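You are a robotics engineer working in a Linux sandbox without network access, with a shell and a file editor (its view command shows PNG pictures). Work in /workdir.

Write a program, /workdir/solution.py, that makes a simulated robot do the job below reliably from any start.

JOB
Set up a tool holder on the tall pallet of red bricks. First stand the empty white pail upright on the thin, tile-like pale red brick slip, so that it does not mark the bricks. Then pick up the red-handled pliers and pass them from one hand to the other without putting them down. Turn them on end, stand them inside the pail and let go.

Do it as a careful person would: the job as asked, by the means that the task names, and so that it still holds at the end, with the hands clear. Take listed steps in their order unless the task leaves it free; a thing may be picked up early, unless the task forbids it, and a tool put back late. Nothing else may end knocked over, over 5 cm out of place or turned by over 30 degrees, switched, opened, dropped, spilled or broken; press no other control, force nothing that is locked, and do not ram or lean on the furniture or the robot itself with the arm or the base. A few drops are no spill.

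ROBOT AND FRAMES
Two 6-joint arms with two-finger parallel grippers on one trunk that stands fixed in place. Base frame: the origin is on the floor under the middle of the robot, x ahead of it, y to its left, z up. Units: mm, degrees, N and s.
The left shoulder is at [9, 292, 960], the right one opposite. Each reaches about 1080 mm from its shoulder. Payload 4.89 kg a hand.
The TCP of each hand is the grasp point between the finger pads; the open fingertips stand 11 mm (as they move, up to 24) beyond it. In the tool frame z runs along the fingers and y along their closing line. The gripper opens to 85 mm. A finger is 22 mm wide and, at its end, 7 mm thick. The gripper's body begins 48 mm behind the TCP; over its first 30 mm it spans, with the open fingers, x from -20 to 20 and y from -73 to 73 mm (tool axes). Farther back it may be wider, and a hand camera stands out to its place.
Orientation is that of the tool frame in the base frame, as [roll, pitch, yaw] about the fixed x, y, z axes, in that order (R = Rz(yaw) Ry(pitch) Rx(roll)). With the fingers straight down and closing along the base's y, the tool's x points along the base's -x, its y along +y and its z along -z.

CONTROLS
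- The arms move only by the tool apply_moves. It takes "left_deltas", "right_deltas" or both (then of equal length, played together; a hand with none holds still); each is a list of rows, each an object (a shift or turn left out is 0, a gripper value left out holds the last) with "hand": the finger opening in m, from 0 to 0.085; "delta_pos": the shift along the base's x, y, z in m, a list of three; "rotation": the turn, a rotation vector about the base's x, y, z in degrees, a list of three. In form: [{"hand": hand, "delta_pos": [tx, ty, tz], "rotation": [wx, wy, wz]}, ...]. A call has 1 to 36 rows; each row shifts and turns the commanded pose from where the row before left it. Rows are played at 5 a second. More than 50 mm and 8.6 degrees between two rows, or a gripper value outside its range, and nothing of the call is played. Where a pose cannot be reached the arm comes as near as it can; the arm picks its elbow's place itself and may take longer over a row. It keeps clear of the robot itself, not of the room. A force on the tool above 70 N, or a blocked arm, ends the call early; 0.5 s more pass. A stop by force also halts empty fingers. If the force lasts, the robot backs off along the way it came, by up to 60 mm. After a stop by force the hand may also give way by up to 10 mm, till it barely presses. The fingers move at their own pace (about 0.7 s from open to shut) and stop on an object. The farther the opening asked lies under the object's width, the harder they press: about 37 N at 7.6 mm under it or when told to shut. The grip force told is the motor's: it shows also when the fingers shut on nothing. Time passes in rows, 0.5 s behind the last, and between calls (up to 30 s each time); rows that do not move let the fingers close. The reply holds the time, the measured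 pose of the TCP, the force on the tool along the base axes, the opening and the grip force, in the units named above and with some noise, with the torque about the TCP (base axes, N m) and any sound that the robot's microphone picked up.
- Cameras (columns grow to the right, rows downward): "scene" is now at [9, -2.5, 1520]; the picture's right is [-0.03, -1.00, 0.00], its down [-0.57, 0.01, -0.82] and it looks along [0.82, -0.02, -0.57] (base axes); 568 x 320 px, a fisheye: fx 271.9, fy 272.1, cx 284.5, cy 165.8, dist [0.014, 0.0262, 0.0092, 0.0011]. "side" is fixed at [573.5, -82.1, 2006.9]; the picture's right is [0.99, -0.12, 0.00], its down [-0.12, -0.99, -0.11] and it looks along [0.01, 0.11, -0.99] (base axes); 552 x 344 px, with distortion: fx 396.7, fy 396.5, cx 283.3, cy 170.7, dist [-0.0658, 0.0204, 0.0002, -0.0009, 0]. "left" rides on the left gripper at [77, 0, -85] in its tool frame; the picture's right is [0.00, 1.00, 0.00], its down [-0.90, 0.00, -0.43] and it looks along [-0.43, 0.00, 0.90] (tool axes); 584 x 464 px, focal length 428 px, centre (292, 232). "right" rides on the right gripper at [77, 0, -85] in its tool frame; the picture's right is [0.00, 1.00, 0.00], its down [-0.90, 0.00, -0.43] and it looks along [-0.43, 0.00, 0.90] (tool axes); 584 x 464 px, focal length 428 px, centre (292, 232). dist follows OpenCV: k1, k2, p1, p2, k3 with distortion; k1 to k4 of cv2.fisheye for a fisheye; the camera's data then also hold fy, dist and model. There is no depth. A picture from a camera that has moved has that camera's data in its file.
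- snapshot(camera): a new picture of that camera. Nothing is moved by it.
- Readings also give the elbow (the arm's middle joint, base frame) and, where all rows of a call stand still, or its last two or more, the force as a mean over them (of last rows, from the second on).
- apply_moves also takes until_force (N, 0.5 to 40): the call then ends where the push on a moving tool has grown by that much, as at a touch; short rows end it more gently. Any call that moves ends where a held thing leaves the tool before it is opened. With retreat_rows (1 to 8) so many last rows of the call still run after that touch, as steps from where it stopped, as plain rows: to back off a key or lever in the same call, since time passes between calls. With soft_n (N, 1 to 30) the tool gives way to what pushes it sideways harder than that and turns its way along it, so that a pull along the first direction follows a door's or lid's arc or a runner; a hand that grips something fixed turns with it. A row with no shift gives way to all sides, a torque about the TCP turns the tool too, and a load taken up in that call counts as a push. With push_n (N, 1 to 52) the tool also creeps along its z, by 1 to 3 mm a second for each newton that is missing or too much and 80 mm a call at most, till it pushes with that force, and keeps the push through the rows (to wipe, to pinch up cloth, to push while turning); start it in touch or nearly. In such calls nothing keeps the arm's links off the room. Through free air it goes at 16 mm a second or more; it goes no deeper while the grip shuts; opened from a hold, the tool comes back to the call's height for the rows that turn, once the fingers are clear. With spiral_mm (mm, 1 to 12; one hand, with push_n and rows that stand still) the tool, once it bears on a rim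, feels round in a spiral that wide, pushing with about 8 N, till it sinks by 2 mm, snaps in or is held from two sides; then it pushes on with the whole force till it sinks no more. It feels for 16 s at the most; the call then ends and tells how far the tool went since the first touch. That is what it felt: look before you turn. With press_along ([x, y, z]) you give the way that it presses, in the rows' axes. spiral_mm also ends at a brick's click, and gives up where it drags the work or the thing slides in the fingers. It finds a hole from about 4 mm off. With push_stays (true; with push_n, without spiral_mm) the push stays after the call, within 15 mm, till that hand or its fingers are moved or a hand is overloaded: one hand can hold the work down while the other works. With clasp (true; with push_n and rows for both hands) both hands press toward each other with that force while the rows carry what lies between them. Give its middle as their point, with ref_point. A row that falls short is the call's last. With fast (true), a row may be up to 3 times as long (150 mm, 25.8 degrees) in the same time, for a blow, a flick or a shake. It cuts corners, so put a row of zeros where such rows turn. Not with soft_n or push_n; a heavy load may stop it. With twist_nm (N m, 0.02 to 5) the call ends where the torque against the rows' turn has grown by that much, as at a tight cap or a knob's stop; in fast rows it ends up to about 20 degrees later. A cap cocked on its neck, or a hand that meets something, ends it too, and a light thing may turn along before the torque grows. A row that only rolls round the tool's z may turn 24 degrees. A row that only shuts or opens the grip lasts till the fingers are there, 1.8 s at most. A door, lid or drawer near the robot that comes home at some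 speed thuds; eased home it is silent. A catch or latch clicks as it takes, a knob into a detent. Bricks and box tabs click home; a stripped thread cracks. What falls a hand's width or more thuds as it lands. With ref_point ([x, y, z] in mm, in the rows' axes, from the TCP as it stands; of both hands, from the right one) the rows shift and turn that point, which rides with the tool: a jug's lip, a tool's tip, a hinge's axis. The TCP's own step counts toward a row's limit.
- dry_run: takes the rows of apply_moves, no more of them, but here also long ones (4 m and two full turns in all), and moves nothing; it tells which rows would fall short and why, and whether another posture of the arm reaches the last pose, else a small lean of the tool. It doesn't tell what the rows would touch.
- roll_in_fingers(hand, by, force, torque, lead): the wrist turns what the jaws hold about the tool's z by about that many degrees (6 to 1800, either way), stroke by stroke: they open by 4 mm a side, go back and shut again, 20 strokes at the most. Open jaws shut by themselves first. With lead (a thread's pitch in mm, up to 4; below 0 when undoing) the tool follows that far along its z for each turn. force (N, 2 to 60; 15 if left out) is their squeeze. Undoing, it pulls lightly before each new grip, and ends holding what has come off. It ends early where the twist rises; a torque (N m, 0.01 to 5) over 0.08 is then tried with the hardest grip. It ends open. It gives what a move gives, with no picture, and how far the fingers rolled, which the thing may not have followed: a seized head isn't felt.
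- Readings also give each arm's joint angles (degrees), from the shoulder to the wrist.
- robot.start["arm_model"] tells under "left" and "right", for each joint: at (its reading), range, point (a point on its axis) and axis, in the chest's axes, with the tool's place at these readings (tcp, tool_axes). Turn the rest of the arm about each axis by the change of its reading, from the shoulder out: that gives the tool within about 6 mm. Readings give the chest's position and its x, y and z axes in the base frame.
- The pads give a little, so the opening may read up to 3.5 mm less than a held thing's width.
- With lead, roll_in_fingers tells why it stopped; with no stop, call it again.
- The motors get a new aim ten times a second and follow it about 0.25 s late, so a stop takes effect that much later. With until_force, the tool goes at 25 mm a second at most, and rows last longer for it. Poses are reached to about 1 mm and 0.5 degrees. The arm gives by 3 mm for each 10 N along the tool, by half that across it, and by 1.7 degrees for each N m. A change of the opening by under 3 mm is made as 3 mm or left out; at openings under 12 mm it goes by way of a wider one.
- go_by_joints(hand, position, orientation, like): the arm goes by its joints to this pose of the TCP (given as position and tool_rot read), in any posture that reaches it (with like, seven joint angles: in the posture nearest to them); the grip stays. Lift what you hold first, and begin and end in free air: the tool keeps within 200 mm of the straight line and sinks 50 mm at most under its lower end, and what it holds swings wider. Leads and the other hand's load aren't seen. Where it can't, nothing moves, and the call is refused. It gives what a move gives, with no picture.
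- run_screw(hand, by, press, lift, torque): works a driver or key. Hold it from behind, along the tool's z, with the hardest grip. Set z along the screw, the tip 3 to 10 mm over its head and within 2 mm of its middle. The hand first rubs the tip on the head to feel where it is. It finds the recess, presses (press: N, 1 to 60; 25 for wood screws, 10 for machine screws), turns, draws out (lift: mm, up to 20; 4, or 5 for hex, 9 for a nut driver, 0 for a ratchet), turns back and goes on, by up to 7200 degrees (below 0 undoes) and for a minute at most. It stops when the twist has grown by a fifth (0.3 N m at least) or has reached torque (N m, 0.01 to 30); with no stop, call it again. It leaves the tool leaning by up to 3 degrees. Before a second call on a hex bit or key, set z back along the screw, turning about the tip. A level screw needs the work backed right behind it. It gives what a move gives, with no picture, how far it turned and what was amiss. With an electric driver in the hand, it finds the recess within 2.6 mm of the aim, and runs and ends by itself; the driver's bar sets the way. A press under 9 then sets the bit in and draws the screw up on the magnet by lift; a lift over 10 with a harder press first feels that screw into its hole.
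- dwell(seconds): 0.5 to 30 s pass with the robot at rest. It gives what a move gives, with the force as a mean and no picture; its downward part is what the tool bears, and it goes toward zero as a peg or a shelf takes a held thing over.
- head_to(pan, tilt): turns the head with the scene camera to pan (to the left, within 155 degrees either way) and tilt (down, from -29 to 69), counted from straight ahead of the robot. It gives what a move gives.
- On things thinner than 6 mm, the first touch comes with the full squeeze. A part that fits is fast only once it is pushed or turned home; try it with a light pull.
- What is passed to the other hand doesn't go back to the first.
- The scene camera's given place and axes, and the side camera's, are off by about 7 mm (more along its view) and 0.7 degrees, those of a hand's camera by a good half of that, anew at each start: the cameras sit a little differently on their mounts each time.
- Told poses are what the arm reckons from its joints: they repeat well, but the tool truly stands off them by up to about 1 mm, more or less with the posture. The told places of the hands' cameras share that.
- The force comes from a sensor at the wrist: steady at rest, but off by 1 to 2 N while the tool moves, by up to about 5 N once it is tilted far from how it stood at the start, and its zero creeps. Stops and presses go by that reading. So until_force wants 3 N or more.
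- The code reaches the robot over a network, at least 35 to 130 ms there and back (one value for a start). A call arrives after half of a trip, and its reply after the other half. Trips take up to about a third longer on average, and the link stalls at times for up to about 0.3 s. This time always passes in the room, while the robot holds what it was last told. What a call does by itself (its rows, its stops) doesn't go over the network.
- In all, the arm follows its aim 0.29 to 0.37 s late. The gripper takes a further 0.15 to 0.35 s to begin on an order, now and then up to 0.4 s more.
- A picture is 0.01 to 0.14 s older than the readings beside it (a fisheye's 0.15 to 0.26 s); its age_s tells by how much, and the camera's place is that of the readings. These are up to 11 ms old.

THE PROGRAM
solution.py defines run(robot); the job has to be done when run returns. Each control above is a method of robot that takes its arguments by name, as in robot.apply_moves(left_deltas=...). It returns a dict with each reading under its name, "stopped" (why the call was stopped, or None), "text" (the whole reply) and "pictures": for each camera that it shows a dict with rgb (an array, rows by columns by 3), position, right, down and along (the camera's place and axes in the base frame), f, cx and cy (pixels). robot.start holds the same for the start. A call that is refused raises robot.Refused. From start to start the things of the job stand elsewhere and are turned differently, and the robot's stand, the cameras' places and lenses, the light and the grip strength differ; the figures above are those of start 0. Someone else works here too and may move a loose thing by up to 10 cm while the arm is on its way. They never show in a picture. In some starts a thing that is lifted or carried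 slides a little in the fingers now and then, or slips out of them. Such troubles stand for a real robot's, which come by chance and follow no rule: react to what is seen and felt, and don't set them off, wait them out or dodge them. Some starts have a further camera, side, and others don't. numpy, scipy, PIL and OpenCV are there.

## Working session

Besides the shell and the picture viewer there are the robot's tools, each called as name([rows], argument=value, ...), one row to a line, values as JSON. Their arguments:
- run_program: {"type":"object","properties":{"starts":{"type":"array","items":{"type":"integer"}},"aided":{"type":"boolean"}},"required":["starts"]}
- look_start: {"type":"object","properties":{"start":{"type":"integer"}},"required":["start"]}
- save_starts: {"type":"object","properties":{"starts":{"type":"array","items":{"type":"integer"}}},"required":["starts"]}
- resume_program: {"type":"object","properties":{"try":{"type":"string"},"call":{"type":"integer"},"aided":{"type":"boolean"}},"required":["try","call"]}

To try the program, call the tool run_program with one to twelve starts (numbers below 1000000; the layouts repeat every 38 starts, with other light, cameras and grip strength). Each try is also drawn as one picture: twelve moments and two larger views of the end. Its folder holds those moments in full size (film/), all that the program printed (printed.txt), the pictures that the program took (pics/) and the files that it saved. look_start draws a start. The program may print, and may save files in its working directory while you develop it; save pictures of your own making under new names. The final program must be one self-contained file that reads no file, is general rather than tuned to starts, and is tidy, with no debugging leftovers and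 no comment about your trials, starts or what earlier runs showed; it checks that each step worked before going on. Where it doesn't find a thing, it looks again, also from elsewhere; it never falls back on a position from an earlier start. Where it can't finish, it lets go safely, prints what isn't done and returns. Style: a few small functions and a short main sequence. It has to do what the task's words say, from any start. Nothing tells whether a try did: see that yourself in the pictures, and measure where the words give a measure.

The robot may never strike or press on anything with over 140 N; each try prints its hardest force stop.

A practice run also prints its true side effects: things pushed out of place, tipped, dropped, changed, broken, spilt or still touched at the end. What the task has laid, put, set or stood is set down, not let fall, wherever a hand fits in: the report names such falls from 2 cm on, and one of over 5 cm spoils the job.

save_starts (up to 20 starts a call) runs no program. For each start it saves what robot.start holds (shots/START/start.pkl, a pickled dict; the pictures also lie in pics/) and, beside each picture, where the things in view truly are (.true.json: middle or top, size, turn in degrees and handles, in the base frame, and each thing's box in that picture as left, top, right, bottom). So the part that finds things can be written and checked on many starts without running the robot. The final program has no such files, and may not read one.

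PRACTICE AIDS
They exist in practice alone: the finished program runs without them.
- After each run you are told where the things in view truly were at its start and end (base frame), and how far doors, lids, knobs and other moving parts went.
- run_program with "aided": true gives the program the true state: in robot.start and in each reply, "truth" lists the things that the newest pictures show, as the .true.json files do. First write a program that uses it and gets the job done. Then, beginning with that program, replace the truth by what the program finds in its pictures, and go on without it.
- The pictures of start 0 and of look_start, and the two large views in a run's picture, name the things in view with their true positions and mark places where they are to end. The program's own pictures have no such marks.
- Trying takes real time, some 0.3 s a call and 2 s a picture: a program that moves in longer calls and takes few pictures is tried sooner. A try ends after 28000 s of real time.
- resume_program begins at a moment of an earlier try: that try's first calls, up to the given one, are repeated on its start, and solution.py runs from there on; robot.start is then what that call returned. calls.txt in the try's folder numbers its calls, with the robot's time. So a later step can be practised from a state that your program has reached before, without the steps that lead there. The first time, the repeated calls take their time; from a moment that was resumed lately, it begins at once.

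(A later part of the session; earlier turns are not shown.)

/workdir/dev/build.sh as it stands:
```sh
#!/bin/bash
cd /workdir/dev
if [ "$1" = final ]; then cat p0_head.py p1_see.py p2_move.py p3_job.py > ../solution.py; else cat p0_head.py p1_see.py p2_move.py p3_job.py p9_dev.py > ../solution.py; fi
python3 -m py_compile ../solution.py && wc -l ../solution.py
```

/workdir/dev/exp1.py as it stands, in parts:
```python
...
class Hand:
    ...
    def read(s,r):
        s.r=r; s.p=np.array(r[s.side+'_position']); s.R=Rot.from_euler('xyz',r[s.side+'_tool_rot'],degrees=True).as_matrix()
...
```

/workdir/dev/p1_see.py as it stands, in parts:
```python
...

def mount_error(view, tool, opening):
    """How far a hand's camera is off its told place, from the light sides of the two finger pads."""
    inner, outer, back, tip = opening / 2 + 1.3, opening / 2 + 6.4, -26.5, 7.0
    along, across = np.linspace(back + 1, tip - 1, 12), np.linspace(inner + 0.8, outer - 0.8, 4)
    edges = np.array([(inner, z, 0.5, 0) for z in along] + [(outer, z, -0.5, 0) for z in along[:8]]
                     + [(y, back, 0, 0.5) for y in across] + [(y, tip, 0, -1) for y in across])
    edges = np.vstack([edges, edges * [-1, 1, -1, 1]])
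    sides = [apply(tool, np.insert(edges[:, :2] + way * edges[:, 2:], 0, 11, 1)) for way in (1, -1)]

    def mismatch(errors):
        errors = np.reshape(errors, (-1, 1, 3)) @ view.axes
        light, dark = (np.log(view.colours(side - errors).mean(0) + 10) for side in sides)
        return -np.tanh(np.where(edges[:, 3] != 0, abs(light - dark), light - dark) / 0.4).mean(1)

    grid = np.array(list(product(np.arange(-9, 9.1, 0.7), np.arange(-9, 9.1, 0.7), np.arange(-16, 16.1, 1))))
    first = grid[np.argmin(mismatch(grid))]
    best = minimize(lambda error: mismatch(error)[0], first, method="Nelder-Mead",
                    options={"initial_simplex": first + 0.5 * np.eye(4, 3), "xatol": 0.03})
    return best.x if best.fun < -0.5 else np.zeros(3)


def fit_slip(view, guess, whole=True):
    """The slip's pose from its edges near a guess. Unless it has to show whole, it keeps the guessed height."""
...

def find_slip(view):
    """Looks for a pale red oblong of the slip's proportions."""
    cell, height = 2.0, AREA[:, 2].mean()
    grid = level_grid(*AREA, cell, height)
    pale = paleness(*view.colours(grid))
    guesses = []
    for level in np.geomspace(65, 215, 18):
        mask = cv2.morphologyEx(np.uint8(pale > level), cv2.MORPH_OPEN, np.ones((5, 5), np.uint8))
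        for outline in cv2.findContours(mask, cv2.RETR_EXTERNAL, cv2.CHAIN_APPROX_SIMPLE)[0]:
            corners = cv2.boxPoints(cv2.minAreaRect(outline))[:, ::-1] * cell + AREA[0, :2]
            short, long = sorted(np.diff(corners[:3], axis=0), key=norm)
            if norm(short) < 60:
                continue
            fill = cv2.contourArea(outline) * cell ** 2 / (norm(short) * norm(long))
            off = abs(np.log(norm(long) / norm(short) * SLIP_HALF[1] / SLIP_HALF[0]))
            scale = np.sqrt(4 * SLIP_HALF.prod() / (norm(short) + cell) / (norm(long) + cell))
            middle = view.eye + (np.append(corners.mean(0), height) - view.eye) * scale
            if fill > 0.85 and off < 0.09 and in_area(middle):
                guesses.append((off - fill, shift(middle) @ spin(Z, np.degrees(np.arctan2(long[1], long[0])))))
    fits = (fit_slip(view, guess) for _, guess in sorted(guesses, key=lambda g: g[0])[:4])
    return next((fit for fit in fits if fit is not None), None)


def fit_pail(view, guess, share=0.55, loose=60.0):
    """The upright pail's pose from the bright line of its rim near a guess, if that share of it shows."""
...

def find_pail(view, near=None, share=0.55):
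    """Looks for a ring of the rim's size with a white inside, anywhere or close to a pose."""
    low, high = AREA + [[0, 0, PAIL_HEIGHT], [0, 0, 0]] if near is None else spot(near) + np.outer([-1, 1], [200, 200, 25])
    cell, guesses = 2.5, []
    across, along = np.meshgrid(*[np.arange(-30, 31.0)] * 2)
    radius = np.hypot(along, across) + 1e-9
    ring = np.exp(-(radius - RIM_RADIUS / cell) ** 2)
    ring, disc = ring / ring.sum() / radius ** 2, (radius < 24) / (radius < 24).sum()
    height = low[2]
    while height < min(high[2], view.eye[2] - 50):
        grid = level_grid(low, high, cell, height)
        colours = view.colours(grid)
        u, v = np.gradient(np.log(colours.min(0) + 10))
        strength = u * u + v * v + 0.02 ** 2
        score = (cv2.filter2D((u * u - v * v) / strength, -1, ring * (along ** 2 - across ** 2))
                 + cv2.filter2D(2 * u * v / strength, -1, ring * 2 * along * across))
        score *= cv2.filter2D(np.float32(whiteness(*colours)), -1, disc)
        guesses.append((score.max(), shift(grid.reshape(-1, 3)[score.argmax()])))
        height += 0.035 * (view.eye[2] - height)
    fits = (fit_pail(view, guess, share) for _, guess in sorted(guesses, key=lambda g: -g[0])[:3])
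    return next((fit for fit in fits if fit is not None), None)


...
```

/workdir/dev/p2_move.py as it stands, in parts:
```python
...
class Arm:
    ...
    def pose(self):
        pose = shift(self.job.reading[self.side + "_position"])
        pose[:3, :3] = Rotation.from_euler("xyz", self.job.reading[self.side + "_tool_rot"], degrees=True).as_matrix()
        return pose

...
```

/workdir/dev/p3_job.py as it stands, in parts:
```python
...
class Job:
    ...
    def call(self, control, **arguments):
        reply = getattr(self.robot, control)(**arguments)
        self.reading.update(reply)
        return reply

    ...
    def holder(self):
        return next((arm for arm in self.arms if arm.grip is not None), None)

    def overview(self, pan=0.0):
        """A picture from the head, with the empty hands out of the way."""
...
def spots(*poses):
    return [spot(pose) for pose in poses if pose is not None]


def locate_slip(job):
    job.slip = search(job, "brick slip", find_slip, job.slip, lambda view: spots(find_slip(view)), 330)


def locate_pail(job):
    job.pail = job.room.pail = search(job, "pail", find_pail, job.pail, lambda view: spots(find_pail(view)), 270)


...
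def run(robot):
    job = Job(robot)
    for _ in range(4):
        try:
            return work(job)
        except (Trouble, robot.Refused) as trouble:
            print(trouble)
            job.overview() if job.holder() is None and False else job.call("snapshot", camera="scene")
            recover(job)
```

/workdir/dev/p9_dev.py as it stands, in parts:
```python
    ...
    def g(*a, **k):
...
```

```bash
cd /workdir/dev; python3 - <<'EOF'
s=open('p1_see.py').read()
s=s.replace('''def find_slip(view):
    """Looks for a pale red oblong of the slip's proportions."""''','''def slip_guesses(view):
    """Poses of pale red oblongs of the slip's proportions, the likeliest first."""''')
s=s.replace('''    fits = (fit_slip(view, guess) for _, guess in sorted(guesses, key=lambda g: g[0])[:4])
    return next((fit for fit in fits if fit is not None), None)
''','''    return [guess for _, guess in sorted(guesses, key=lambda g: g[0])[:4]]


def find_slip(view):
    return first_found(fit_slip(view, guess) for guess in slip_guesses(view))
''')
s=s.replace('''    fits = (fit_pail(view, guess, share) for _, guess in sorted(guesses, key=lambda g: -g[0])[:3])
    return next((fit for fit in fits if fit is not None), None)
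''','''    return [guess for _, guess in sorted(guesses, key=lambda g: -g[0])[:3]]


def find_pail(view, near=None, share=0.55):
    return first_found(fit_pail(view, guess, share) for guess in pail_guesses(view, near))
''')
s=s.replace('''def find_pail(view, near=None, share=0.55):
    """Looks for a ring of the rim's size with a white inside, anywhere or close to a pose."""''','''def pail_guesses(view, near=None):
    """Poses of rings of the rim's size with a white inside, anywhere or close to a pose, the likeliest first."""''')
s=s.replace('''def mount_error(''','''def first_found(results):
    return next((result for result in results if result is not None), None)


def mount_error(''')
open('p1_see.py','w').write(s)
s=open('p3_job.py').read()
s=s.replace("lambda view: spots(find_slip(view))","lambda view: spots(find_slip(view), *slip_guesses(view)[:1])")
s=s.replace("lambda view: spots(find_pail(view))","lambda view: spots(*pail_guesses(view)[:1])")
s=s.replace('''job.overview() if job.holder() is None and False else job.call("snapshot", camera="scene")''','''job.call("snapshot", camera="scene")''')
open('p3_job.py','w').write(s)
EOF
./build.sh
```

```text
1097 ../solution.py
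```

run_program(starts=[1,2,3,4,5,6,7,8,9,10,11,12], aided=true)

```text
start 1: the program ran to its end; ended at 125 s after 69 calls; force stops 0; side effects: none; picture: runs/005_start1/film.png
truly, at the start (base frame, mm): gravel pail middle [634.0, 154.0, 1005.0], turned 4.0 degrees; brick slip middle [635.0, -117.0, 1066.0], turned 155.0 degrees; pliers middle [846.0, 11.0, 1065.0], turned 93.0 degrees; gravel pail top [634.0, 154.0, 949.0], turned 4.0 degrees; facing brick middle [639.0, -287.0, 1085.0], turned -175.0 degrees; facing brick middle [630.0, -160.0, 1001.0], turned -177.0 degrees; facing brick middle [629.0, -94.0, 1001.0], turned -177.0 degrees; facing brick middle [635.0, -226.0, 1001.0], turned -177.0 degrees; facing brick middle [622.0, -28.0, 1000.0], turned -177.0 degrees; facing brick middle [636.0, -292.0, 1001.0], turned -177.0 degrees; facing brick middle [622.0, 38.0, 1000.0], turned -177.0 degrees; facing brick middle [640.0, -357.0, 1000.0], turned -177.0 degrees
truly, at the end (base frame, mm): gravel pail middle [633.0, -117.0, 1135.0], turned -43.0 degrees; brick slip middle [635.0, -117.0, 1066.0], turned 155.0 degrees; pliers middle [600.0, -150.0, 1163.0], turned 50.0 degrees; gravel pail top [633.0, -117.0, 1079.0], turned -43.0 degrees; facing brick middle [639.0, -287.0, 1085.0], turned -175.0 degrees; facing brick middle [640.0, -357.0, 1000.0], turned -177.0 degrees; facing brick middle [647.0, -424.0, 1001.0], turned -177.0 degrees; facing brick middle [636.0, -292.0, 1001.0], turned -177.0 degrees; facing brick middle [647.0, -489.0, 1001.0], turned -177.0 degrees
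8 p [379.6, 400.1, 1329.8] w 80.3 F [0.1, 0.4, 0.3]  
  [ 70.3 #36] fit_pliers [ 839.4   10.7 1065. ] h92.9 dip-0.1 tz0.1 | err [1.  0.1 0. ] true yaw 93.0 tilt 1 misfit 0.42 (0.1s)
  [ 73.6 #38] left 6  p [839.2, 10.8, 1074.0] w 80.3 F [0.2, 1.7, 1.6]  
  [ 77.4 #40] left 1 0.0 p [838.5, 11.9, 1080.4] w 49.7 F [-0.6, 3.0, 12.7]  
  [ 78.9 #42] fit_pliers [ 839.1    9.2 1101.7] h92.9 dip-0.7 tz0.7 | err [ 0.7  0.6 -0.3] true yaw 93.0 tilt 1 misfit 0.36 (0.1s)
[ 78.9 #42] > pass_pliers
  [ 78.9 #42] plan_pass [ 800.  -100.  1164.6] z[0.0, 0.34, 0.94] x[0.0, 0.94, -0.34] grip [-68.   0.   0.] z[0.97, 0.0, -0.26] x[0.26, 0.0, 0.97] (0.3s)
  [ 81.0 #44] fit_pliers [ 799.9  -99.7 1165.1] h90.4 dip20.0 tz20.0 | err [0.5 0.3 0.1] true yaw 90.0 tilt 20 misfit 0.37 (0.1s)
  [ 83.2 #46] right 1 0.08 p [380.6, -399.7, 1330.6] w 80.3 F [-0.6, 0.2, 0.5]  
  [ 87.8 #49] fit_pliers [ 800.2 -100.7 1165.6] h89.6 dip18.5 tz18.5 | err [-0.2  0.3  0.6] true yaw 90.0 tilt 19 misfit 0.91 (0.2s)
  [ 91.9 #51] right 10  p [799.6, -165.6, 1187.6] w 80.3 F [-1.0, 2.0, -1.7]  
  [ 94.0 #52] right 1 0.0 p [799.4, -165.9, 1187.5] w 55.2 F [-1.2, 2.2, -1.6]  
  [ 95.2 #53] left 1 0.08 p [800.7, -93.4, 1178.9] w 80.0 F [1.1, 2.1, 0.0]  
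[100.8 #55] > stand_pliers
  [100.8 #56] fit_pliers [ 800.3 -101.4 1165.3] h89.7 dip18.8 tz18.8 | err [-0.1 -0.4  1.3] true yaw 90.0 tilt 20 misfit 0.80 (0.1s)
  [100.8 #56] plan_standing 32 (0.0s)
  [110.7 #59] fit_pliers [ 611.8 -153.4 1308.3] h59.3 dip75.1 tz104.9 | err [ 6.8 -4.4  0.3] true yaw 60.0 tilt 105 misfit 0.42 (0.1s)
  [110.7 #59] find_pail [ 632.8 -118.  1195.2] h0.0 dip-0.0 tz0.0 | err [-0.2 -1.   0.2] true yaw -43.0 tilt 0  (0.1s)
  [114.7 #62] fit_pliers [ 613.6 -153.2 1208.1] h60.1 dip75.3 tz104.7 | err [ 7.6 -3.2  0.1] true yaw 61.0 tilt 104 misfit 0.53 (0.1s)
  [118.2 #64] right 9  p [604.2, -167.9, 1231.4] w 55.2 F [-0.5, 0.9, -1.9] stopped in row 8 (right hand): the force on the tool changed by as much as was asked; the commanded pose now l 
  [119.6 #65] right 1 0.085 p [604.3, -167.8, 1231.3] w 85.2 F [-1.0, 0.8, 0.0]  
[121.1 #66] > check_pail
  [122.3 #68] find_pail [ 632.8 -118.4 1195. ] h0.0 dip-0.0 tz0.0 | err [-0.2 -1.4 -0. ] true yaw -43.0 tilt 0  (0.1s)
  [122.3 #68] fit_slip [ 634.9 -117.5 1072.6] h154.9 dip-0.0 tz0.0 | err [-0.1 -0.5 -2.4] true yaw 155.0 tilt 0  (0.0s)
END 338s real {'pail': ([633.0, -117.0, 1135.0], -43.0, 0), 'slip': ([635.0, -117.0, 1066.0], 155.0, 0), 'pliers': ([600.0, -150.0, 1163.0], 50.0, 105)}

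start 2: the program ran to its end; ended at 133 s after 69 calls; force stops 0; side effects: none; picture: runs/005_start2/film.png
truly, at the start (base frame, mm): gravel pail middle [664.0, 68.0, 1005.0], turned 110.0 degrees; brick slip middle [638.0, -227.0, 1066.0], turned 147.0 degrees; pliers middle [866.0, -131.0, 1065.0], turned 85.0 degrees; gravel pail top [664.0, 68.0, 949.0], turned 110.0 degrees; facing brick middle [618.0, -396.0, 1085.0], turned 177.0 degrees; facing brick middle [627.0, -270.0, 1001.0], turned 175.0 degrees; facing brick middle [636.0, -204.0, 1001.0], turned 175.0 degrees
truly, at the end (base frame, mm): gravel pail middle [637.0, -230.0, 1135.0], turned 61.0 degrees; brick slip middle [638.0, -227.0, 1066.0], turned 147.0 degrees; pliers middle [598.0, -254.0, 1164.0], turned 37.0 degrees; gravel pail top [637.0, -230.0, 1079.0], turned 61.0 degrees; facing brick middle [618.0, -396.0, 1085.0], turned 177.0 degrees; facing brick middle [615.0, -401.0, 1001.0], turned 175.0 degrees; facing brick middle [609.0, -466.0, 1000.0], turned 175.0 degrees; facing brick middle [623.0, -335.0, 1001.0], turned 175.0 degrees; facing brick middle [607.0, -533.0, 1001.0], turned 175.0 degrees; facing brick middle [627.0, -270.0, 1001.0], turned 175.0 degrees; facing brick middle [597.0, -598.0, 1001.0], turned 175.0 degrees
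h84.6 dip-0.1 tz0.1 | err [-1.1  0.7 -1.7] true yaw 85.0 tilt 1 misfit 0.57 (0.1s)
  [ 75.8 #38] left 6  p [857.1, -122.4, 1072.7] w 80.3 F [0.8, -1.2, 1.2] stopped in row 6 (left hand): the force on the tool changed by as much as was asked; the commanded pose now li 
  [ 79.3 #40] left 1 0.0 p [857.2, -122.3, 1078.2] w 49.7 F [-1.4, -0.1, -0.2]  
  [ 80.9 #42] fit_pliers [ 858.1 -131.5 1109.5] h84.8 dip-2.3 tz2.3 | err [ 0.7 -0.1  0.5] true yaw 85.0 tilt 1 misfit 0.36 (0.1s)
[ 80.9 #42] > pass_pliers
  [ 80.9 #42] plan_pass [ 550.     0.  1115.5] z[0.0, 0.0, 1.0] x[0.5, 0.87, 0.0] grip [-68.   0.   0.] z[0.97, 0.0, -0.26] x[0.26, 0.0, 0.97] (0.5s)
  [ 85.4 #44] fit_pliers [ 550.     0.1 1115.4] h60.1 dip-0.4 tz0.4 | err [-0.4  0.3  0.4] true yaw 60.0 tilt 1 misfit 0.37 (0.1s)
  [ 87.8 #46] right 1 0.08 p [381.0, -399.8, 1330.0] w 80.3 F [-0.5, -0.2, 0.1]  
  [ 94.0 #49] fit_pliers [ 550.5    0.3 1115.2] h60.2 dip1.0 tz1.1 | err [0.1 0.5 0.2] true yaw 60.0 tilt 2 misfit 0.47 (0.2s)
  [ 98.4 #51] right 10  p [516.5, -58.7, 1115.5] w 80.3 F [1.0, 0.5, -2.9]  
  [100.7 #52] right 1 0.0 p [516.6, -59.1, 1115.7] w 55.1 F [1.3, -1.7, -2.3]  
  [102.1 #53] left 1 0.08 p [553.9, 9.0, 1128.5] w 80.3 F [-0.8, -1.6, -0.6]  
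[107.3 #55] > stand_pliers
  [107.3 #56] fit_pliers [ 549.9   -0.3 1114.8] h60.5 dip1.8 tz1.8 | err [-0.6 -1.1  0.8] true yaw 60.0 tilt 2 misfit 0.50 (0.1s)
  [107.3 #56] plan_standing 30 (0.1s)
  [118.1 #59] fit_pliers [ 608.2 -258.9 1309.8] h45.2 dip74.7 tz105.3 | err [ 5.2 -5.9  0.8] true yaw 47.0 tilt 104 misfit 0.49 (0.1s)
  [118.1 #59] find_pail [ 637.9 -230.3 1195.5] h0.0 dip-0.0 tz0.0 | err [ 0.9 -0.3  0.5] true yaw 61.0 tilt 0  (0.1s)
  [121.6 #62] fit_pliers [ 609.6 -258.4 1208.3] h46.1 dip75.2 tz104.8 | err [ 5.6 -5.4  0.3] true yaw 48.0 tilt 103 misfit 0.49 (0.1s)
  [125.3 #64] right 9  p [598.9, -269.8, 1230.7] w 55.1 F [0.7, 0.4, -1.9] stopped in row 9 (right hand): the force on the tool changed by as much as was asked; the commanded pose now l 
  [126.9 #65] right 1 0.085 p [599.0, -269.8, 1230.8] w 85.3 F [0.6, 0.0, -0.7]  
[128.5 #66] > check_pail
  [130.0 #68] find_pail [ 637.6 -230.8 1196.2] h0.0 dip-0.0 tz0.0 | err [ 0.6 -0.8  1.2] true yaw 61.0 tilt 0  (0.1s)
  [130.0 #68] fit_slip [ 639.8 -227.4 1073.6] h146.6 dip-0.0 tz0.0 | err [ 1.8 -0.4 -1.4] true yaw 147.0 tilt 0  (0.0s)
END 354s real {'pail': ([637.0, -230.0, 1135.0], 61.0, 0), 'slip': ([638.0, -227.0, 1066.0], 147.0, 0), 'pliers': ([598.0, -254.0, 1164.0], 37.0, 104)}

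start 3: the program ran to its end; ended at 132 s after 68 calls; force stops 0; side effects: none; picture: runs/005_start3/film.png
truly, at the start (base frame, mm): gravel pail middle [465.0, 74.0, 1005.0], turned 157.0 degrees; brick slip middle [693.0, -131.0, 1066.0], turned 157.0 degrees; pliers middle [898.0, 5.0, 1065.0], turned 95.0 degrees; gravel pail top [465.0, 74.0, 949.0], turned 157.0 degrees; facing brick middle [676.0, -43.0, 1000.0], turned -174.0 degrees; facing brick middle [686.0, -109.0, 1001.0], turned -175.0 degrees; facing brick middle [689.0, -175.0, 1001.0], turned -175.0 degrees; facing brick middle [704.0, -301.0, 1085.0], turned -173.0 degrees; facing brick middle [674.0, 23.0, 1000.0], turned -174.0 degrees; facing brick middle [697.0, -240.0, 1001.0], turned -175.0 degrees
truly, at the end (base frame, mm): gravel pail middle [694.0, -131.0, 1135.0], turned 111.0 degrees; brick slip middle [693.0, -131.0, 1066.0], turned 157.0 degrees; pliers middle [661.0, -164.0, 1163.0], turned 48.0 degrees; gravel pail top [694.0, -131.0, 1079.0], turned 111.0 degrees; facing brick middle [704.0, -301.0, 1085.0], turned -173.0 degrees
-0.1 tz0.1 | err [0.5 1.1 0.1] true yaw 95.0 tilt 1 misfit 0.49 (0.1s)
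  [ 76.9 #38] left 6  p [890.2, 10.0, 1073.6] w 80.3 F [1.0, -0.3, 4.0] stopped in row 6 (left hand): the force on the tool changed by as much as was asked; the commanded pose now li 
  [ 81.1 #40] left 1 0.0 p [890.3, 8.8, 1079.1] w 49.6 F [0.8, -0.2, 2.8]  
  [ 82.6 #42] fit_pliers [ 891.2    4.2 1109. ] h95.6 dip-1.3 tz1.3 | err [0.8 0.9 0. ] true yaw 95.0 tilt 1 misfit 0.32 (0.1s)
[ 82.6 #42] > pass_pliers
  [ 82.6 #42] plan_pass [ 500.  -200.  1115.9] z[0.0, 0.34, 0.94] x[0.0, 0.94, -0.34] grip [-68.   0.   0.] z[0.97, 0.0, -0.26] x[0.26, 0.0, 0.97] (0.5s)
  [ 90.4 #44] fit_pliers [ 500.  -200.  1117.1] h90.1 dip19.2 tz19.2 | err [ 0.6 -0.   0.1] true yaw 90.0 tilt 20 misfit 0.53 (0.1s)
  [ 92.8 #46] right 1 0.08 p [379.9, -400.0, 1330.0] w 80.3 F [-0.1, 0.3, -0.3]  
  [ 96.5 #49] fit_pliers [ 499.4 -201.1 1115.3] h89.6 dip20.8 tz20.8 | err [-0.  -0.1 -0.7] true yaw 90.0 tilt 21 misfit 0.82 (0.2s)
  [100.5 #51] right 10  p [499.1, -264.3, 1139.0] w 80.3 F [1.5, -1.4, 1.1]  
  [102.7 #52] right 1 0.0 p [498.9, -264.7, 1139.1] w 55.2 F [-0.6, -1.5, 2.7]  
  [104.0 #53] left 1 0.08 p [499.9, -190.6, 1127.0] w 80.0 F [2.3, -0.2, 4.7]  
[110.5 #55] > stand_pliers
  [110.5 #56] fit_pliers [ 499.9 -200.8 1113.7] h89.8 dip21.4 tz21.4 | err [-0.5  0.2 -0.3] true yaw 90.0 tilt 21 misfit 0.36 (0.1s)
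  [110.5 #56] plan_standing 32 (0.0s)
  [118.3 #58] fit_pliers [ 674.3 -166.5 1309.9] h58.6 dip74.6 tz105.4 | err [ 7.3 -3.5 -0.1] true yaw 60.0 tilt 105 misfit 0.46 (0.1s)
  [118.3 #58] find_pail [ 694.4 -131.  1194.7] h0.0 dip-0.0 tz0.0 | err [ 0.4 -0.  -0.3] true yaw 111.0 tilt 0  (0.1s)
  [121.7 #61] fit_pliers [ 674.2 -166.  1208.7] h60.2 dip74.8 tz105.2 | err [ 7.2 -4.   0.7] true yaw 61.0 tilt 104 misfit 0.54 (0.1s)
  [125.3 #63] right 9  p [666.8, -179.0, 1231.5] w 55.2 F [1.0, -0.3, -1.6] stopped in row 9 (right hand): the force on the tool changed by as much as was asked; the commanded pose now l 
  [126.6 #64] right 1 0.085 p [667.0, -178.9, 1231.5] w 85.1 F [0.7, -0.4, 0.2]  
[128.1 #65] > check_pail
  [129.4 #67] find_pail [ 693.9 -131.8 1194.9] h0.0 dip-0.0 tz0.0 | err [-0.1 -0.8 -0.1] true yaw 111.0 tilt 0  (0.1s)
  [129.4 #67] fit_slip [ 693.5 -132.1 1073.9] h157.5 dip-0.0 tz0.0 | err [ 0.5 -1.1 -1.1] true yaw 157.0 tilt 0  (0.0s)
END 359s real {'pail': ([694.0, -131.0, 1135.0], 111.0, 0), 'slip': ([693.0, -131.0, 1066.0], 157.0, 0), 'pliers': ([661.0, -164.0, 1163.0], 48.0, 105)}

start 4: the program ran to its end; ended at 130 s after 69 calls; force stops 0; side effects: none; picture: runs/005_start4/film.png
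truly, at the start (base frame, mm): gravel pail middle [421.0, 116.0, 1005.0], turned 174.0 degrees; brick slip middle [625.0, -181.0, 1066.0], turned 150.0 degrees; pliers middle [847.0, -73.0, 1065.0], turned 88.0 degrees; gravel pail top [421.0, 116.0, 949.0], turned 174.0 degrees; facing brick middle [614.0, -351.0, 1085.0], turned 180.0 degrees; facing brick middle [616.0, -224.0, 1001.0], turned 178.0 degrees; facing brick middle [622.0, -158.0, 1001.0], turned 178.0 degrees; facing brick middle [626.0, -26.0, 1000.0], turned 178.0 degrees
truly, at the end (base frame, mm): gravel pail middle [626.0, -180.0, 1135.0], turned 116.0 degrees; brick slip middle [625.0, -181.0, 1066.0], turned 150.0 degrees; pliers middle [595.0, -213.0, 1163.0], turned 51.0 degrees; gravel pail top [626.0, -180.0, 1079.0], turned 116.0 degrees; facing brick middle [614.0, -351.0, 1085.0], turned 180.0 degrees; facing brick middle [609.0, -421.0, 1000.0], turned 178.0 degrees; facing brick middle [611.0, -356.0, 1001.0], turned 178.0 degrees; facing brick middle [610.0, -488.0, 1001.0], turned 178.0 degrees; facing brick middle [616.0, -290.0, 1001.0], turned 178.0 degrees; facing brick middle [604.0, -553.0, 1001.0], turned 178.0 degrees; facing brick middle [616.0, -224.0, 1001.0], turned 178.0 degrees
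5.3] h88.2 dip-0.1 tz0.1 | err [0.7 1.4 0.3] true yaw 88.0 tilt 1 misfit 0.51 (0.3s)
  [ 73.2 #38] left 6  p [840.4, -67.2, 1073.8] w 80.3 F [0.0, -0.7, 4.6]  
  [ 76.4 #40] left 1 0.0 p [839.4, -66.4, 1079.0] w 49.3 F [-8.9, 6.0, 14.7]  
  [ 78.0 #42] fit_pliers [ 840.3  -74.6 1103.4] h88.8 dip-2.0 tz2.0 | err [-0.1  0.2  0.4] true yaw 89.0 tilt 1 misfit 0.35 (0.1s)
[ 78.0 #42] > pass_pliers
  [ 78.0 #42] plan_pass [ 500.     0.  1116.1] z[0.17, 0.3, 0.94] x[0.47, 0.81, -0.34] grip [-68.   0.   0.] z[0.97, 0.0, -0.26] x[0.26, 0.0, 0.97] (0.7s)
  [ 84.6 #44] fit_pliers [ 499.6   -1.  1115.7] h59.3 dip19.2 tz19.2 | err [0.1 1.1 1.7] true yaw 59.0 tilt 21 misfit 0.47 (0.1s)
  [ 87.1 #46] right 1 0.08 p [380.0, -400.2, 1330.1] w 80.3 F [0.7, 0.1, 0.1]  
  [ 91.9 #49] fit_pliers [ 498.8   -0.1 1113.6] h60.0 dip21.5 tz21.5 | err [-0.7  0.1 -0.4] true yaw 60.0 tilt 21 misfit 0.75 (0.1s)
  [ 95.9 #51] right 9  p [466.4, -55.2, 1137.6] w 80.3 F [3.2, -0.6, -1.9]  
  [ 98.2 #52] right 1 0.0 p [466.7, -55.7, 1137.7] w 55.1 F [3.6, -1.2, -2.0]  
  [ 99.7 #53] left 1 0.08 p [506.1, 11.7, 1126.4] w 79.9 F [0.9, -0.6, 2.7]  
[105.1 #55] > stand_pliers
  [105.1 #56] fit_pliers None misfit inf (0.2s)
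  [105.1 #56] fit_pliers None misfit inf (0.2s)
  [105.1 #56] fit_pliers [ 498.    -0.5 1113.6] h60.2 dip22.7 tz22.8 | err [-0.4 -0.3 -0.4] true yaw 60.0 tilt 22 misfit 0.39 (0.1s)
  [105.1 #56] plan_standing 32 (0.1s)
  [115.6 #59] fit_pliers [ 607.5 -215.8 1311.9] h59.5 dip74.2 tz105.8 | err [ 7.5 -5.8  0.9] true yaw 61.0 tilt 105 misfit 0.54 (0.1s)
  [115.6 #59] find_pail [ 628.6 -180.2 1195.9] h0.0 dip-0.0 tz0.0 | err [ 2.6 -0.2  0.9] true yaw 116.0 tilt 0  (0.1s)
  [119.1 #62] fit_pliers [ 607.9 -214.7 1208.4] h59.8 dip75.0 tz105.0 | err [ 6.9 -4.7  0.4] true yaw 60.0 tilt 103 misfit 0.51 (0.1s)
  [122.7 #64] right 9  p [601.5, -225.2, 1231.6] w 54.7 F [1.4, -0.2, -2.2] stopped in row 9 (right hand): the force on the tool changed by as much as was asked; the commanded pose now l 
  [124.1 #65] right 1 0.085 p [601.7, -226.2, 1231.7] w 85.3 F [1.0, -0.2, -1.3]  
[125.7 #66] > check_pail
  [127.0 #68] find_pail [ 627.4 -181.4 1197.1] h0.0 dip-0.0 tz0.0 | err [ 1.4 -1.4  2.1] true yaw 116.0 tilt 0  (0.1s)
  [127.0 #68] fit_slip [ 627.9 -181.  1074.1] h150.0 dip-0.0 tz0.0 | err [ 2.9  0.  -0.9] true yaw 150.0 tilt 0  (0.0s)
END 358s real {'pail': ([626.0, -180.0, 1135.0], 116.0, 0), 'slip': ([625.0, -181.0, 1066.0], 150.0, 0), 'pliers': ([595.0, -213.0, 1163.0], 51.0, 105)}

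start 5: the program ran to its end; ended at 128 s after 69 calls; force stops 0; side effects: none; picture: runs/005_start5/film.png
truly, at the start (base frame, mm): gravel pail middle [519.0, 141.0, 1005.0], turned -91.0 degrees; brick slip middle [664.0, -160.0, 1066.0], turned 146.0 degrees; pliers middle [892.0, -68.0, 1065.0], turned 84.0 degrees; gravel pail top [519.0, 141.0, 949.0], turned -91.0 degrees; facing brick middle [641.0, -329.0, 1085.0], turned 176.0 degrees; facing brick middle [652.0, -202.0, 1001.0], turned 174.0 degrees
truly, at the end (base frame, mm): gravel pail middle [663.0, -157.0, 1135.0], turned -134.0 degrees; brick slip middle [664.0, -160.0, 1066.0], turned 146.0 degrees; pliers middle [632.0, -183.0, 1160.0], turned 6.0 degrees; gravel pail top [663.0, -157.0, 1079.0], turned -134.0 degrees; facing brick middle [641.0, -329.0, 1085.0], turned 176.0 degrees; facing brick middle [631.0, -399.0, 1000.0], turned 174.0 degrees; facing brick middle [628.0, -465.0, 1001.0], turned 174.0 degrees; facing brick middle [637.0, -334.0, 1001.0], turned 174.0 degrees; facing brick middle [617.0, -530.0, 1001.0], turned 174.0 degrees; facing brick middle [647.0, -268.0, 1001.0], turned 174.0 degrees; facing brick middle [613.0, -597.0, 1001.0], turned 174.0 degrees
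4.1 dip-0.1 tz0.1 | err [ 0.5  1.2 -2.6] true yaw 84.0 tilt 1 misfit 0.60 (0.1s)
  [ 74.6 #38] left 6  p [883.7, -59.1, 1073.1] w 80.3 F [-0.6, -3.9, 2.8] stopped in row 6 (left hand): the force on the tool changed by as much as was asked; the commanded pose now li 
  [ 77.7 #40] left 1 0.0 p [883.4, -59.0, 1078.5] w 51.1 F [-1.3, -3.9, 1.9]  
  [ 79.2 #42] fit_pliers [ 885.3  -67.6 1109.1] h86.2 dip-2.4 tz2.4 | err [0.8 0.8 0.1] true yaw 86.0 tilt 1 misfit 0.38 (0.1s)
[ 79.2 #42] > pass_pliers
  [ 79.2 #42] plan_pass [ 600.   100.  1113.8] z[0.17, 0.3, 0.94] x[0.47, 0.81, -0.34] grip [-68.   0.   0.] z[0.97, 0.0, -0.26] x[0.26, 0.0, 0.97] (0.9s)
  [ 84.2 #44] fit_pliers [ 599.3  100.2 1114.3] h59.7 dip20.3 tz20.3 | err [-0.2  0.3  0.3] true yaw 59.0 tilt 21 misfit 0.49 (0.1s)
  [ 86.6 #46] right 1 0.08 p [380.2, -400.0, 1329.8] w 80.3 F [0.5, 0.6, 0.5]  
  [ 91.5 #49] fit_pliers [ 600.5  100.9 1113.6] h59.5 dip19.7 tz19.7 | err [1.1 1.1 0.6] true yaw 60.0 tilt 21 misfit 0.54 (0.2s)
  [ 95.5 #51] right 9  p [568.1, 45.4, 1137.0] w 80.3 F [0.8, 0.9, 1.1]  
  [ 97.6 #52] right 1 0.0 p [567.8, 45.4, 1137.0] w 55.1 F [0.3, 0.8, 1.1]  
  [ 99.2 #53] left 1 0.08 p [604.7, 112.4, 1122.8] w 80.7 F [-2.0, -4.4, 0.0]  
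[104.4 #55] > stand_pliers
  [104.4 #56] fit_pliers [ 599.6  100.1 1113.6] h59.8 dip21.4 tz21.4 | err [0.2 0.3 1.6] true yaw 60.0 tilt 21 misfit 1.09 (0.1s)
  [104.4 #56] plan_standing 32 (0.0s)
  [114.4 #59] fit_pliers [ 642.7 -192.5 1308.8] h62.1 dip77.4 tz102.6 | err [ 6.7 -4.5 -0.2] true yaw 62.0 tilt 103 misfit 0.59 (0.1s)
  [114.4 #59] find_pail [ 663.4 -157.3 1194. ] h0.0 dip-0.0 tz0.0 | err [ 0.4 -0.3 -1. ] true yaw -134.0 tilt 0  (0.1s)
  [117.8 #62] fit_pliers [ 643.2 -192.  1207. ] h59.6 dip74.9 tz105.1 | err [ 6.2 -4.   0. ] true yaw 59.0 tilt 105 misfit 0.61 (0.1s)
  [121.3 #64] right 9  p [634.5, -207.0, 1229.5] w 55.1 F [1.0, 0.8, -1.4] stopped in row 8 (right hand): the force on the tool changed by as much as was asked; the commanded pose now l 
  [122.6 #65] right 1 0.085 p [634.5, -207.0, 1229.5] w 85.1 F [1.0, 0.9, 0.6]  
[124.2 #66] > check_pail
  [125.4 #68] find_pail [ 662.4 -158.1 1194. ] h0.0 dip-0.0 tz0.0 | err [-0.6 -1.1 -1. ] true yaw -134.0 tilt 0  (0.1s)
  [125.4 #68] fit_slip [ 663.2 -161.1 1071.8] h145.9 dip-0.0 tz0.0 | err [-0.8 -1.1 -3.2] true yaw 146.0 tilt 0  (0.0s)
END 354s real {'pail': ([663.0, -157.0, 1135.0], -134.0, 0), 'slip': ([664.0, -160.0, 1066.0], 146.0, 0), 'pliers': ([632.0, -183.0, 1160.0], 6.0, 102)}

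start 6: the program ran to its end; ended at 131 s after 69 calls; force stops 0; side effects: none; picture: runs/005_start6/film.png
truly, at the start (base frame, mm): gravel pail middle [436.0, 121.0, 1005.0], turned 165.0 degrees; brick slip middle [638.0, -151.0, 1066.0], turned 152.0 degrees; pliers middle [856.0, -36.0, 1065.0], turned 90.0 degrees; gravel pail top [436.0, 121.0, 949.0], turned 165.0 degrees; facing brick middle [633.0, -321.0, 1085.0], turned -178.0 degrees; facing brick middle [634.0, -128.0, 1001.0], turned 180.0 degrees; facing brick middle [630.0, -194.0, 1001.0], turned 180.0 degrees; facing brick middle [630.0, -62.0, 1000.0], turned -180.0 degrees; facing brick middle [634.0, 5.0, 1000.0], turned -180.0 degrees; facing brick middle [632.0, -260.0, 1001.0], turned 180.0 degrees; facing brick middle [630.0, -326.0, 1001.0], turned 180.0 degrees
truly, at the end (base frame, mm): gravel pail middle [634.0, -149.0, 1135.0], turned 123.0 degrees; brick slip middle [638.0, -151.0, 1066.0], turned 152.0 degrees; pliers middle [596.0, -171.0, 1163.0], turned 18.0 degrees; gravel pail top [634.0, -149.0, 1079.0], turned 123.0 degrees; facing brick middle [633.0, -321.0, 1085.0], turned -178.0 degrees; facing brick middle [630.0, -391.0, 1000.0], turned 180.0 degrees; facing brick middle [633.0, -458.0, 1001.0], turned 180.0 degrees; facing brick middle [630.0, -326.0, 1001.0], turned 180.0 degrees; facing brick middle [629.0, -523.0, 1001.0], turned 180.0 degrees; facing brick middle [632.0, -260.0, 1001.0], turned 180.0 degrees
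-0.1 tz0.1 | err [-0.9  0.3 -0.2] true yaw 90.0 tilt 1 misfit 0.48 (0.1s)
  [ 77.8 #38] left 6  p [848.1, -30.9, 1075.0] w 80.3 F [1.9, 1.7, 3.8] stopped in row 6 (left hand): the force on the tool changed by as much as was asked; the commanded pose now li 
  [ 80.9 #40] left 1 0.0 p [847.8, -31.0, 1081.2] w 49.2 F [1.6, 1.6, 2.4]  
  [ 82.5 #42] fit_pliers [ 847.2  -36.6 1109.7] h90.0 dip-1.4 tz1.4 | err [-0.2 -0.6  0.7] true yaw 90.0 tilt 1 misfit 0.50 (0.1s)
[ 82.5 #42] > pass_pliers
  [ 82.5 #42] plan_pass [ 600.    0. 1215.] z[0.17, 0.3, 0.94] x[0.47, 0.81, -0.34] grip [-68.   0.   0.] z[0.97, 0.0, -0.26] x[0.26, 0.0, 0.97] (0.6s)
  [ 87.4 #44] fit_pliers [ 599.2   -2.3 1212.8] h59.7 dip18.7 tz18.7 | err [-0.2 -0.1  0.8] true yaw 60.0 tilt 19 misfit 0.50 (0.1s)
  [ 89.9 #46] right 1 0.08 p [380.4, -400.1, 1329.4] w 79.9 F [0.1, 0.2, 0.3]  
  [ 94.7 #49] fit_pliers [ 600.     0.9 1215.4] h60.1 dip19.8 tz19.8 | err [-0.4  0.1  1.4] true yaw 60.0 tilt 20 misfit 0.99 (0.2s)
  [ 98.7 #51] right 9  p [567.5, -54.3, 1238.5] w 79.9 F [-1.5, 0.3, -2.5]  
  [100.7 #52] right 1 0.0 p [568.2, -54.6, 1238.9] w 55.1 F [-0.9, -2.0, -2.9]  
  [102.2 #53] left 1 0.08 p [606.6, 11.9, 1230.1] w 79.9 F [2.0, 1.4, 2.1]  
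[107.5 #55] > stand_pliers
  [107.5 #56] fit_pliers [ 599.4    2.1 1214.9] h60.0 dip20.6 tz20.6 | err [-1.  -0.7  1.9] true yaw 60.0 tilt 21 misfit 0.95 (0.1s)
  [107.5 #56] plan_standing 32 (0.0s)
  [117.1 #59] fit_pliers [ 614.6 -182.3 1308.4] h59.9 dip73.8 tz106.2 | err [ 6.6 -5.3  0.4] true yaw 59.0 tilt 106 misfit 0.64 (0.1s)
  [117.1 #59] find_pail [ 633.6 -149.5 1194.8] h0.0 dip-0.0 tz0.0 | err [-0.4 -0.5 -0.2] true yaw 123.0 tilt 0  (0.1s)
  [120.5 #62] fit_pliers [ 613.5 -183.9 1207.8] h59.1 dip74.8 tz105.2 | err [ 6.5 -3.9  0.8] true yaw 58.0 tilt 104 misfit 0.50 (0.1s)
  [124.2 #64] right 9  p [604.1, -198.4, 1232.1] w 55.1 F [-1.0, 0.3, -2.0] stopped in row 8 (right hand): the force on the tool changed by as much as was asked; the commanded pose now l 
  [125.7 #65] right 1 0.085 p [604.2, -198.4, 1232.2] w 85.1 F [-0.3, 0.1, -1.4]  
[127.3 #66] > check_pail
  [128.5 #68] find_pail [ 632.7 -149.9 1195.1] h0.0 dip-0.0 tz0.0 | err [-1.3 -0.9  0.1] true yaw 123.0 tilt 0  (0.1s)
  [128.5 #68] fit_slip [ 636.8 -150.6 1073. ] h152.0 dip-0.0 tz0.0 | err [-1.2  0.4 -2. ] true yaw 152.0 tilt 0  (0.0s)
END 342s real {'pail': ([634.0, -149.0, 1135.0], 123.0, 0), 'slip': ([638.0, -151.0, 1066.0], 152.0, 0), 'pliers': ([596.0, -171.0, 1163.0], 18.0, 100)}

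start 7: the program ran to its end; ended at 137 s after 69 calls; force stops 0; side effects: none; picture: runs/005_start7/film.png
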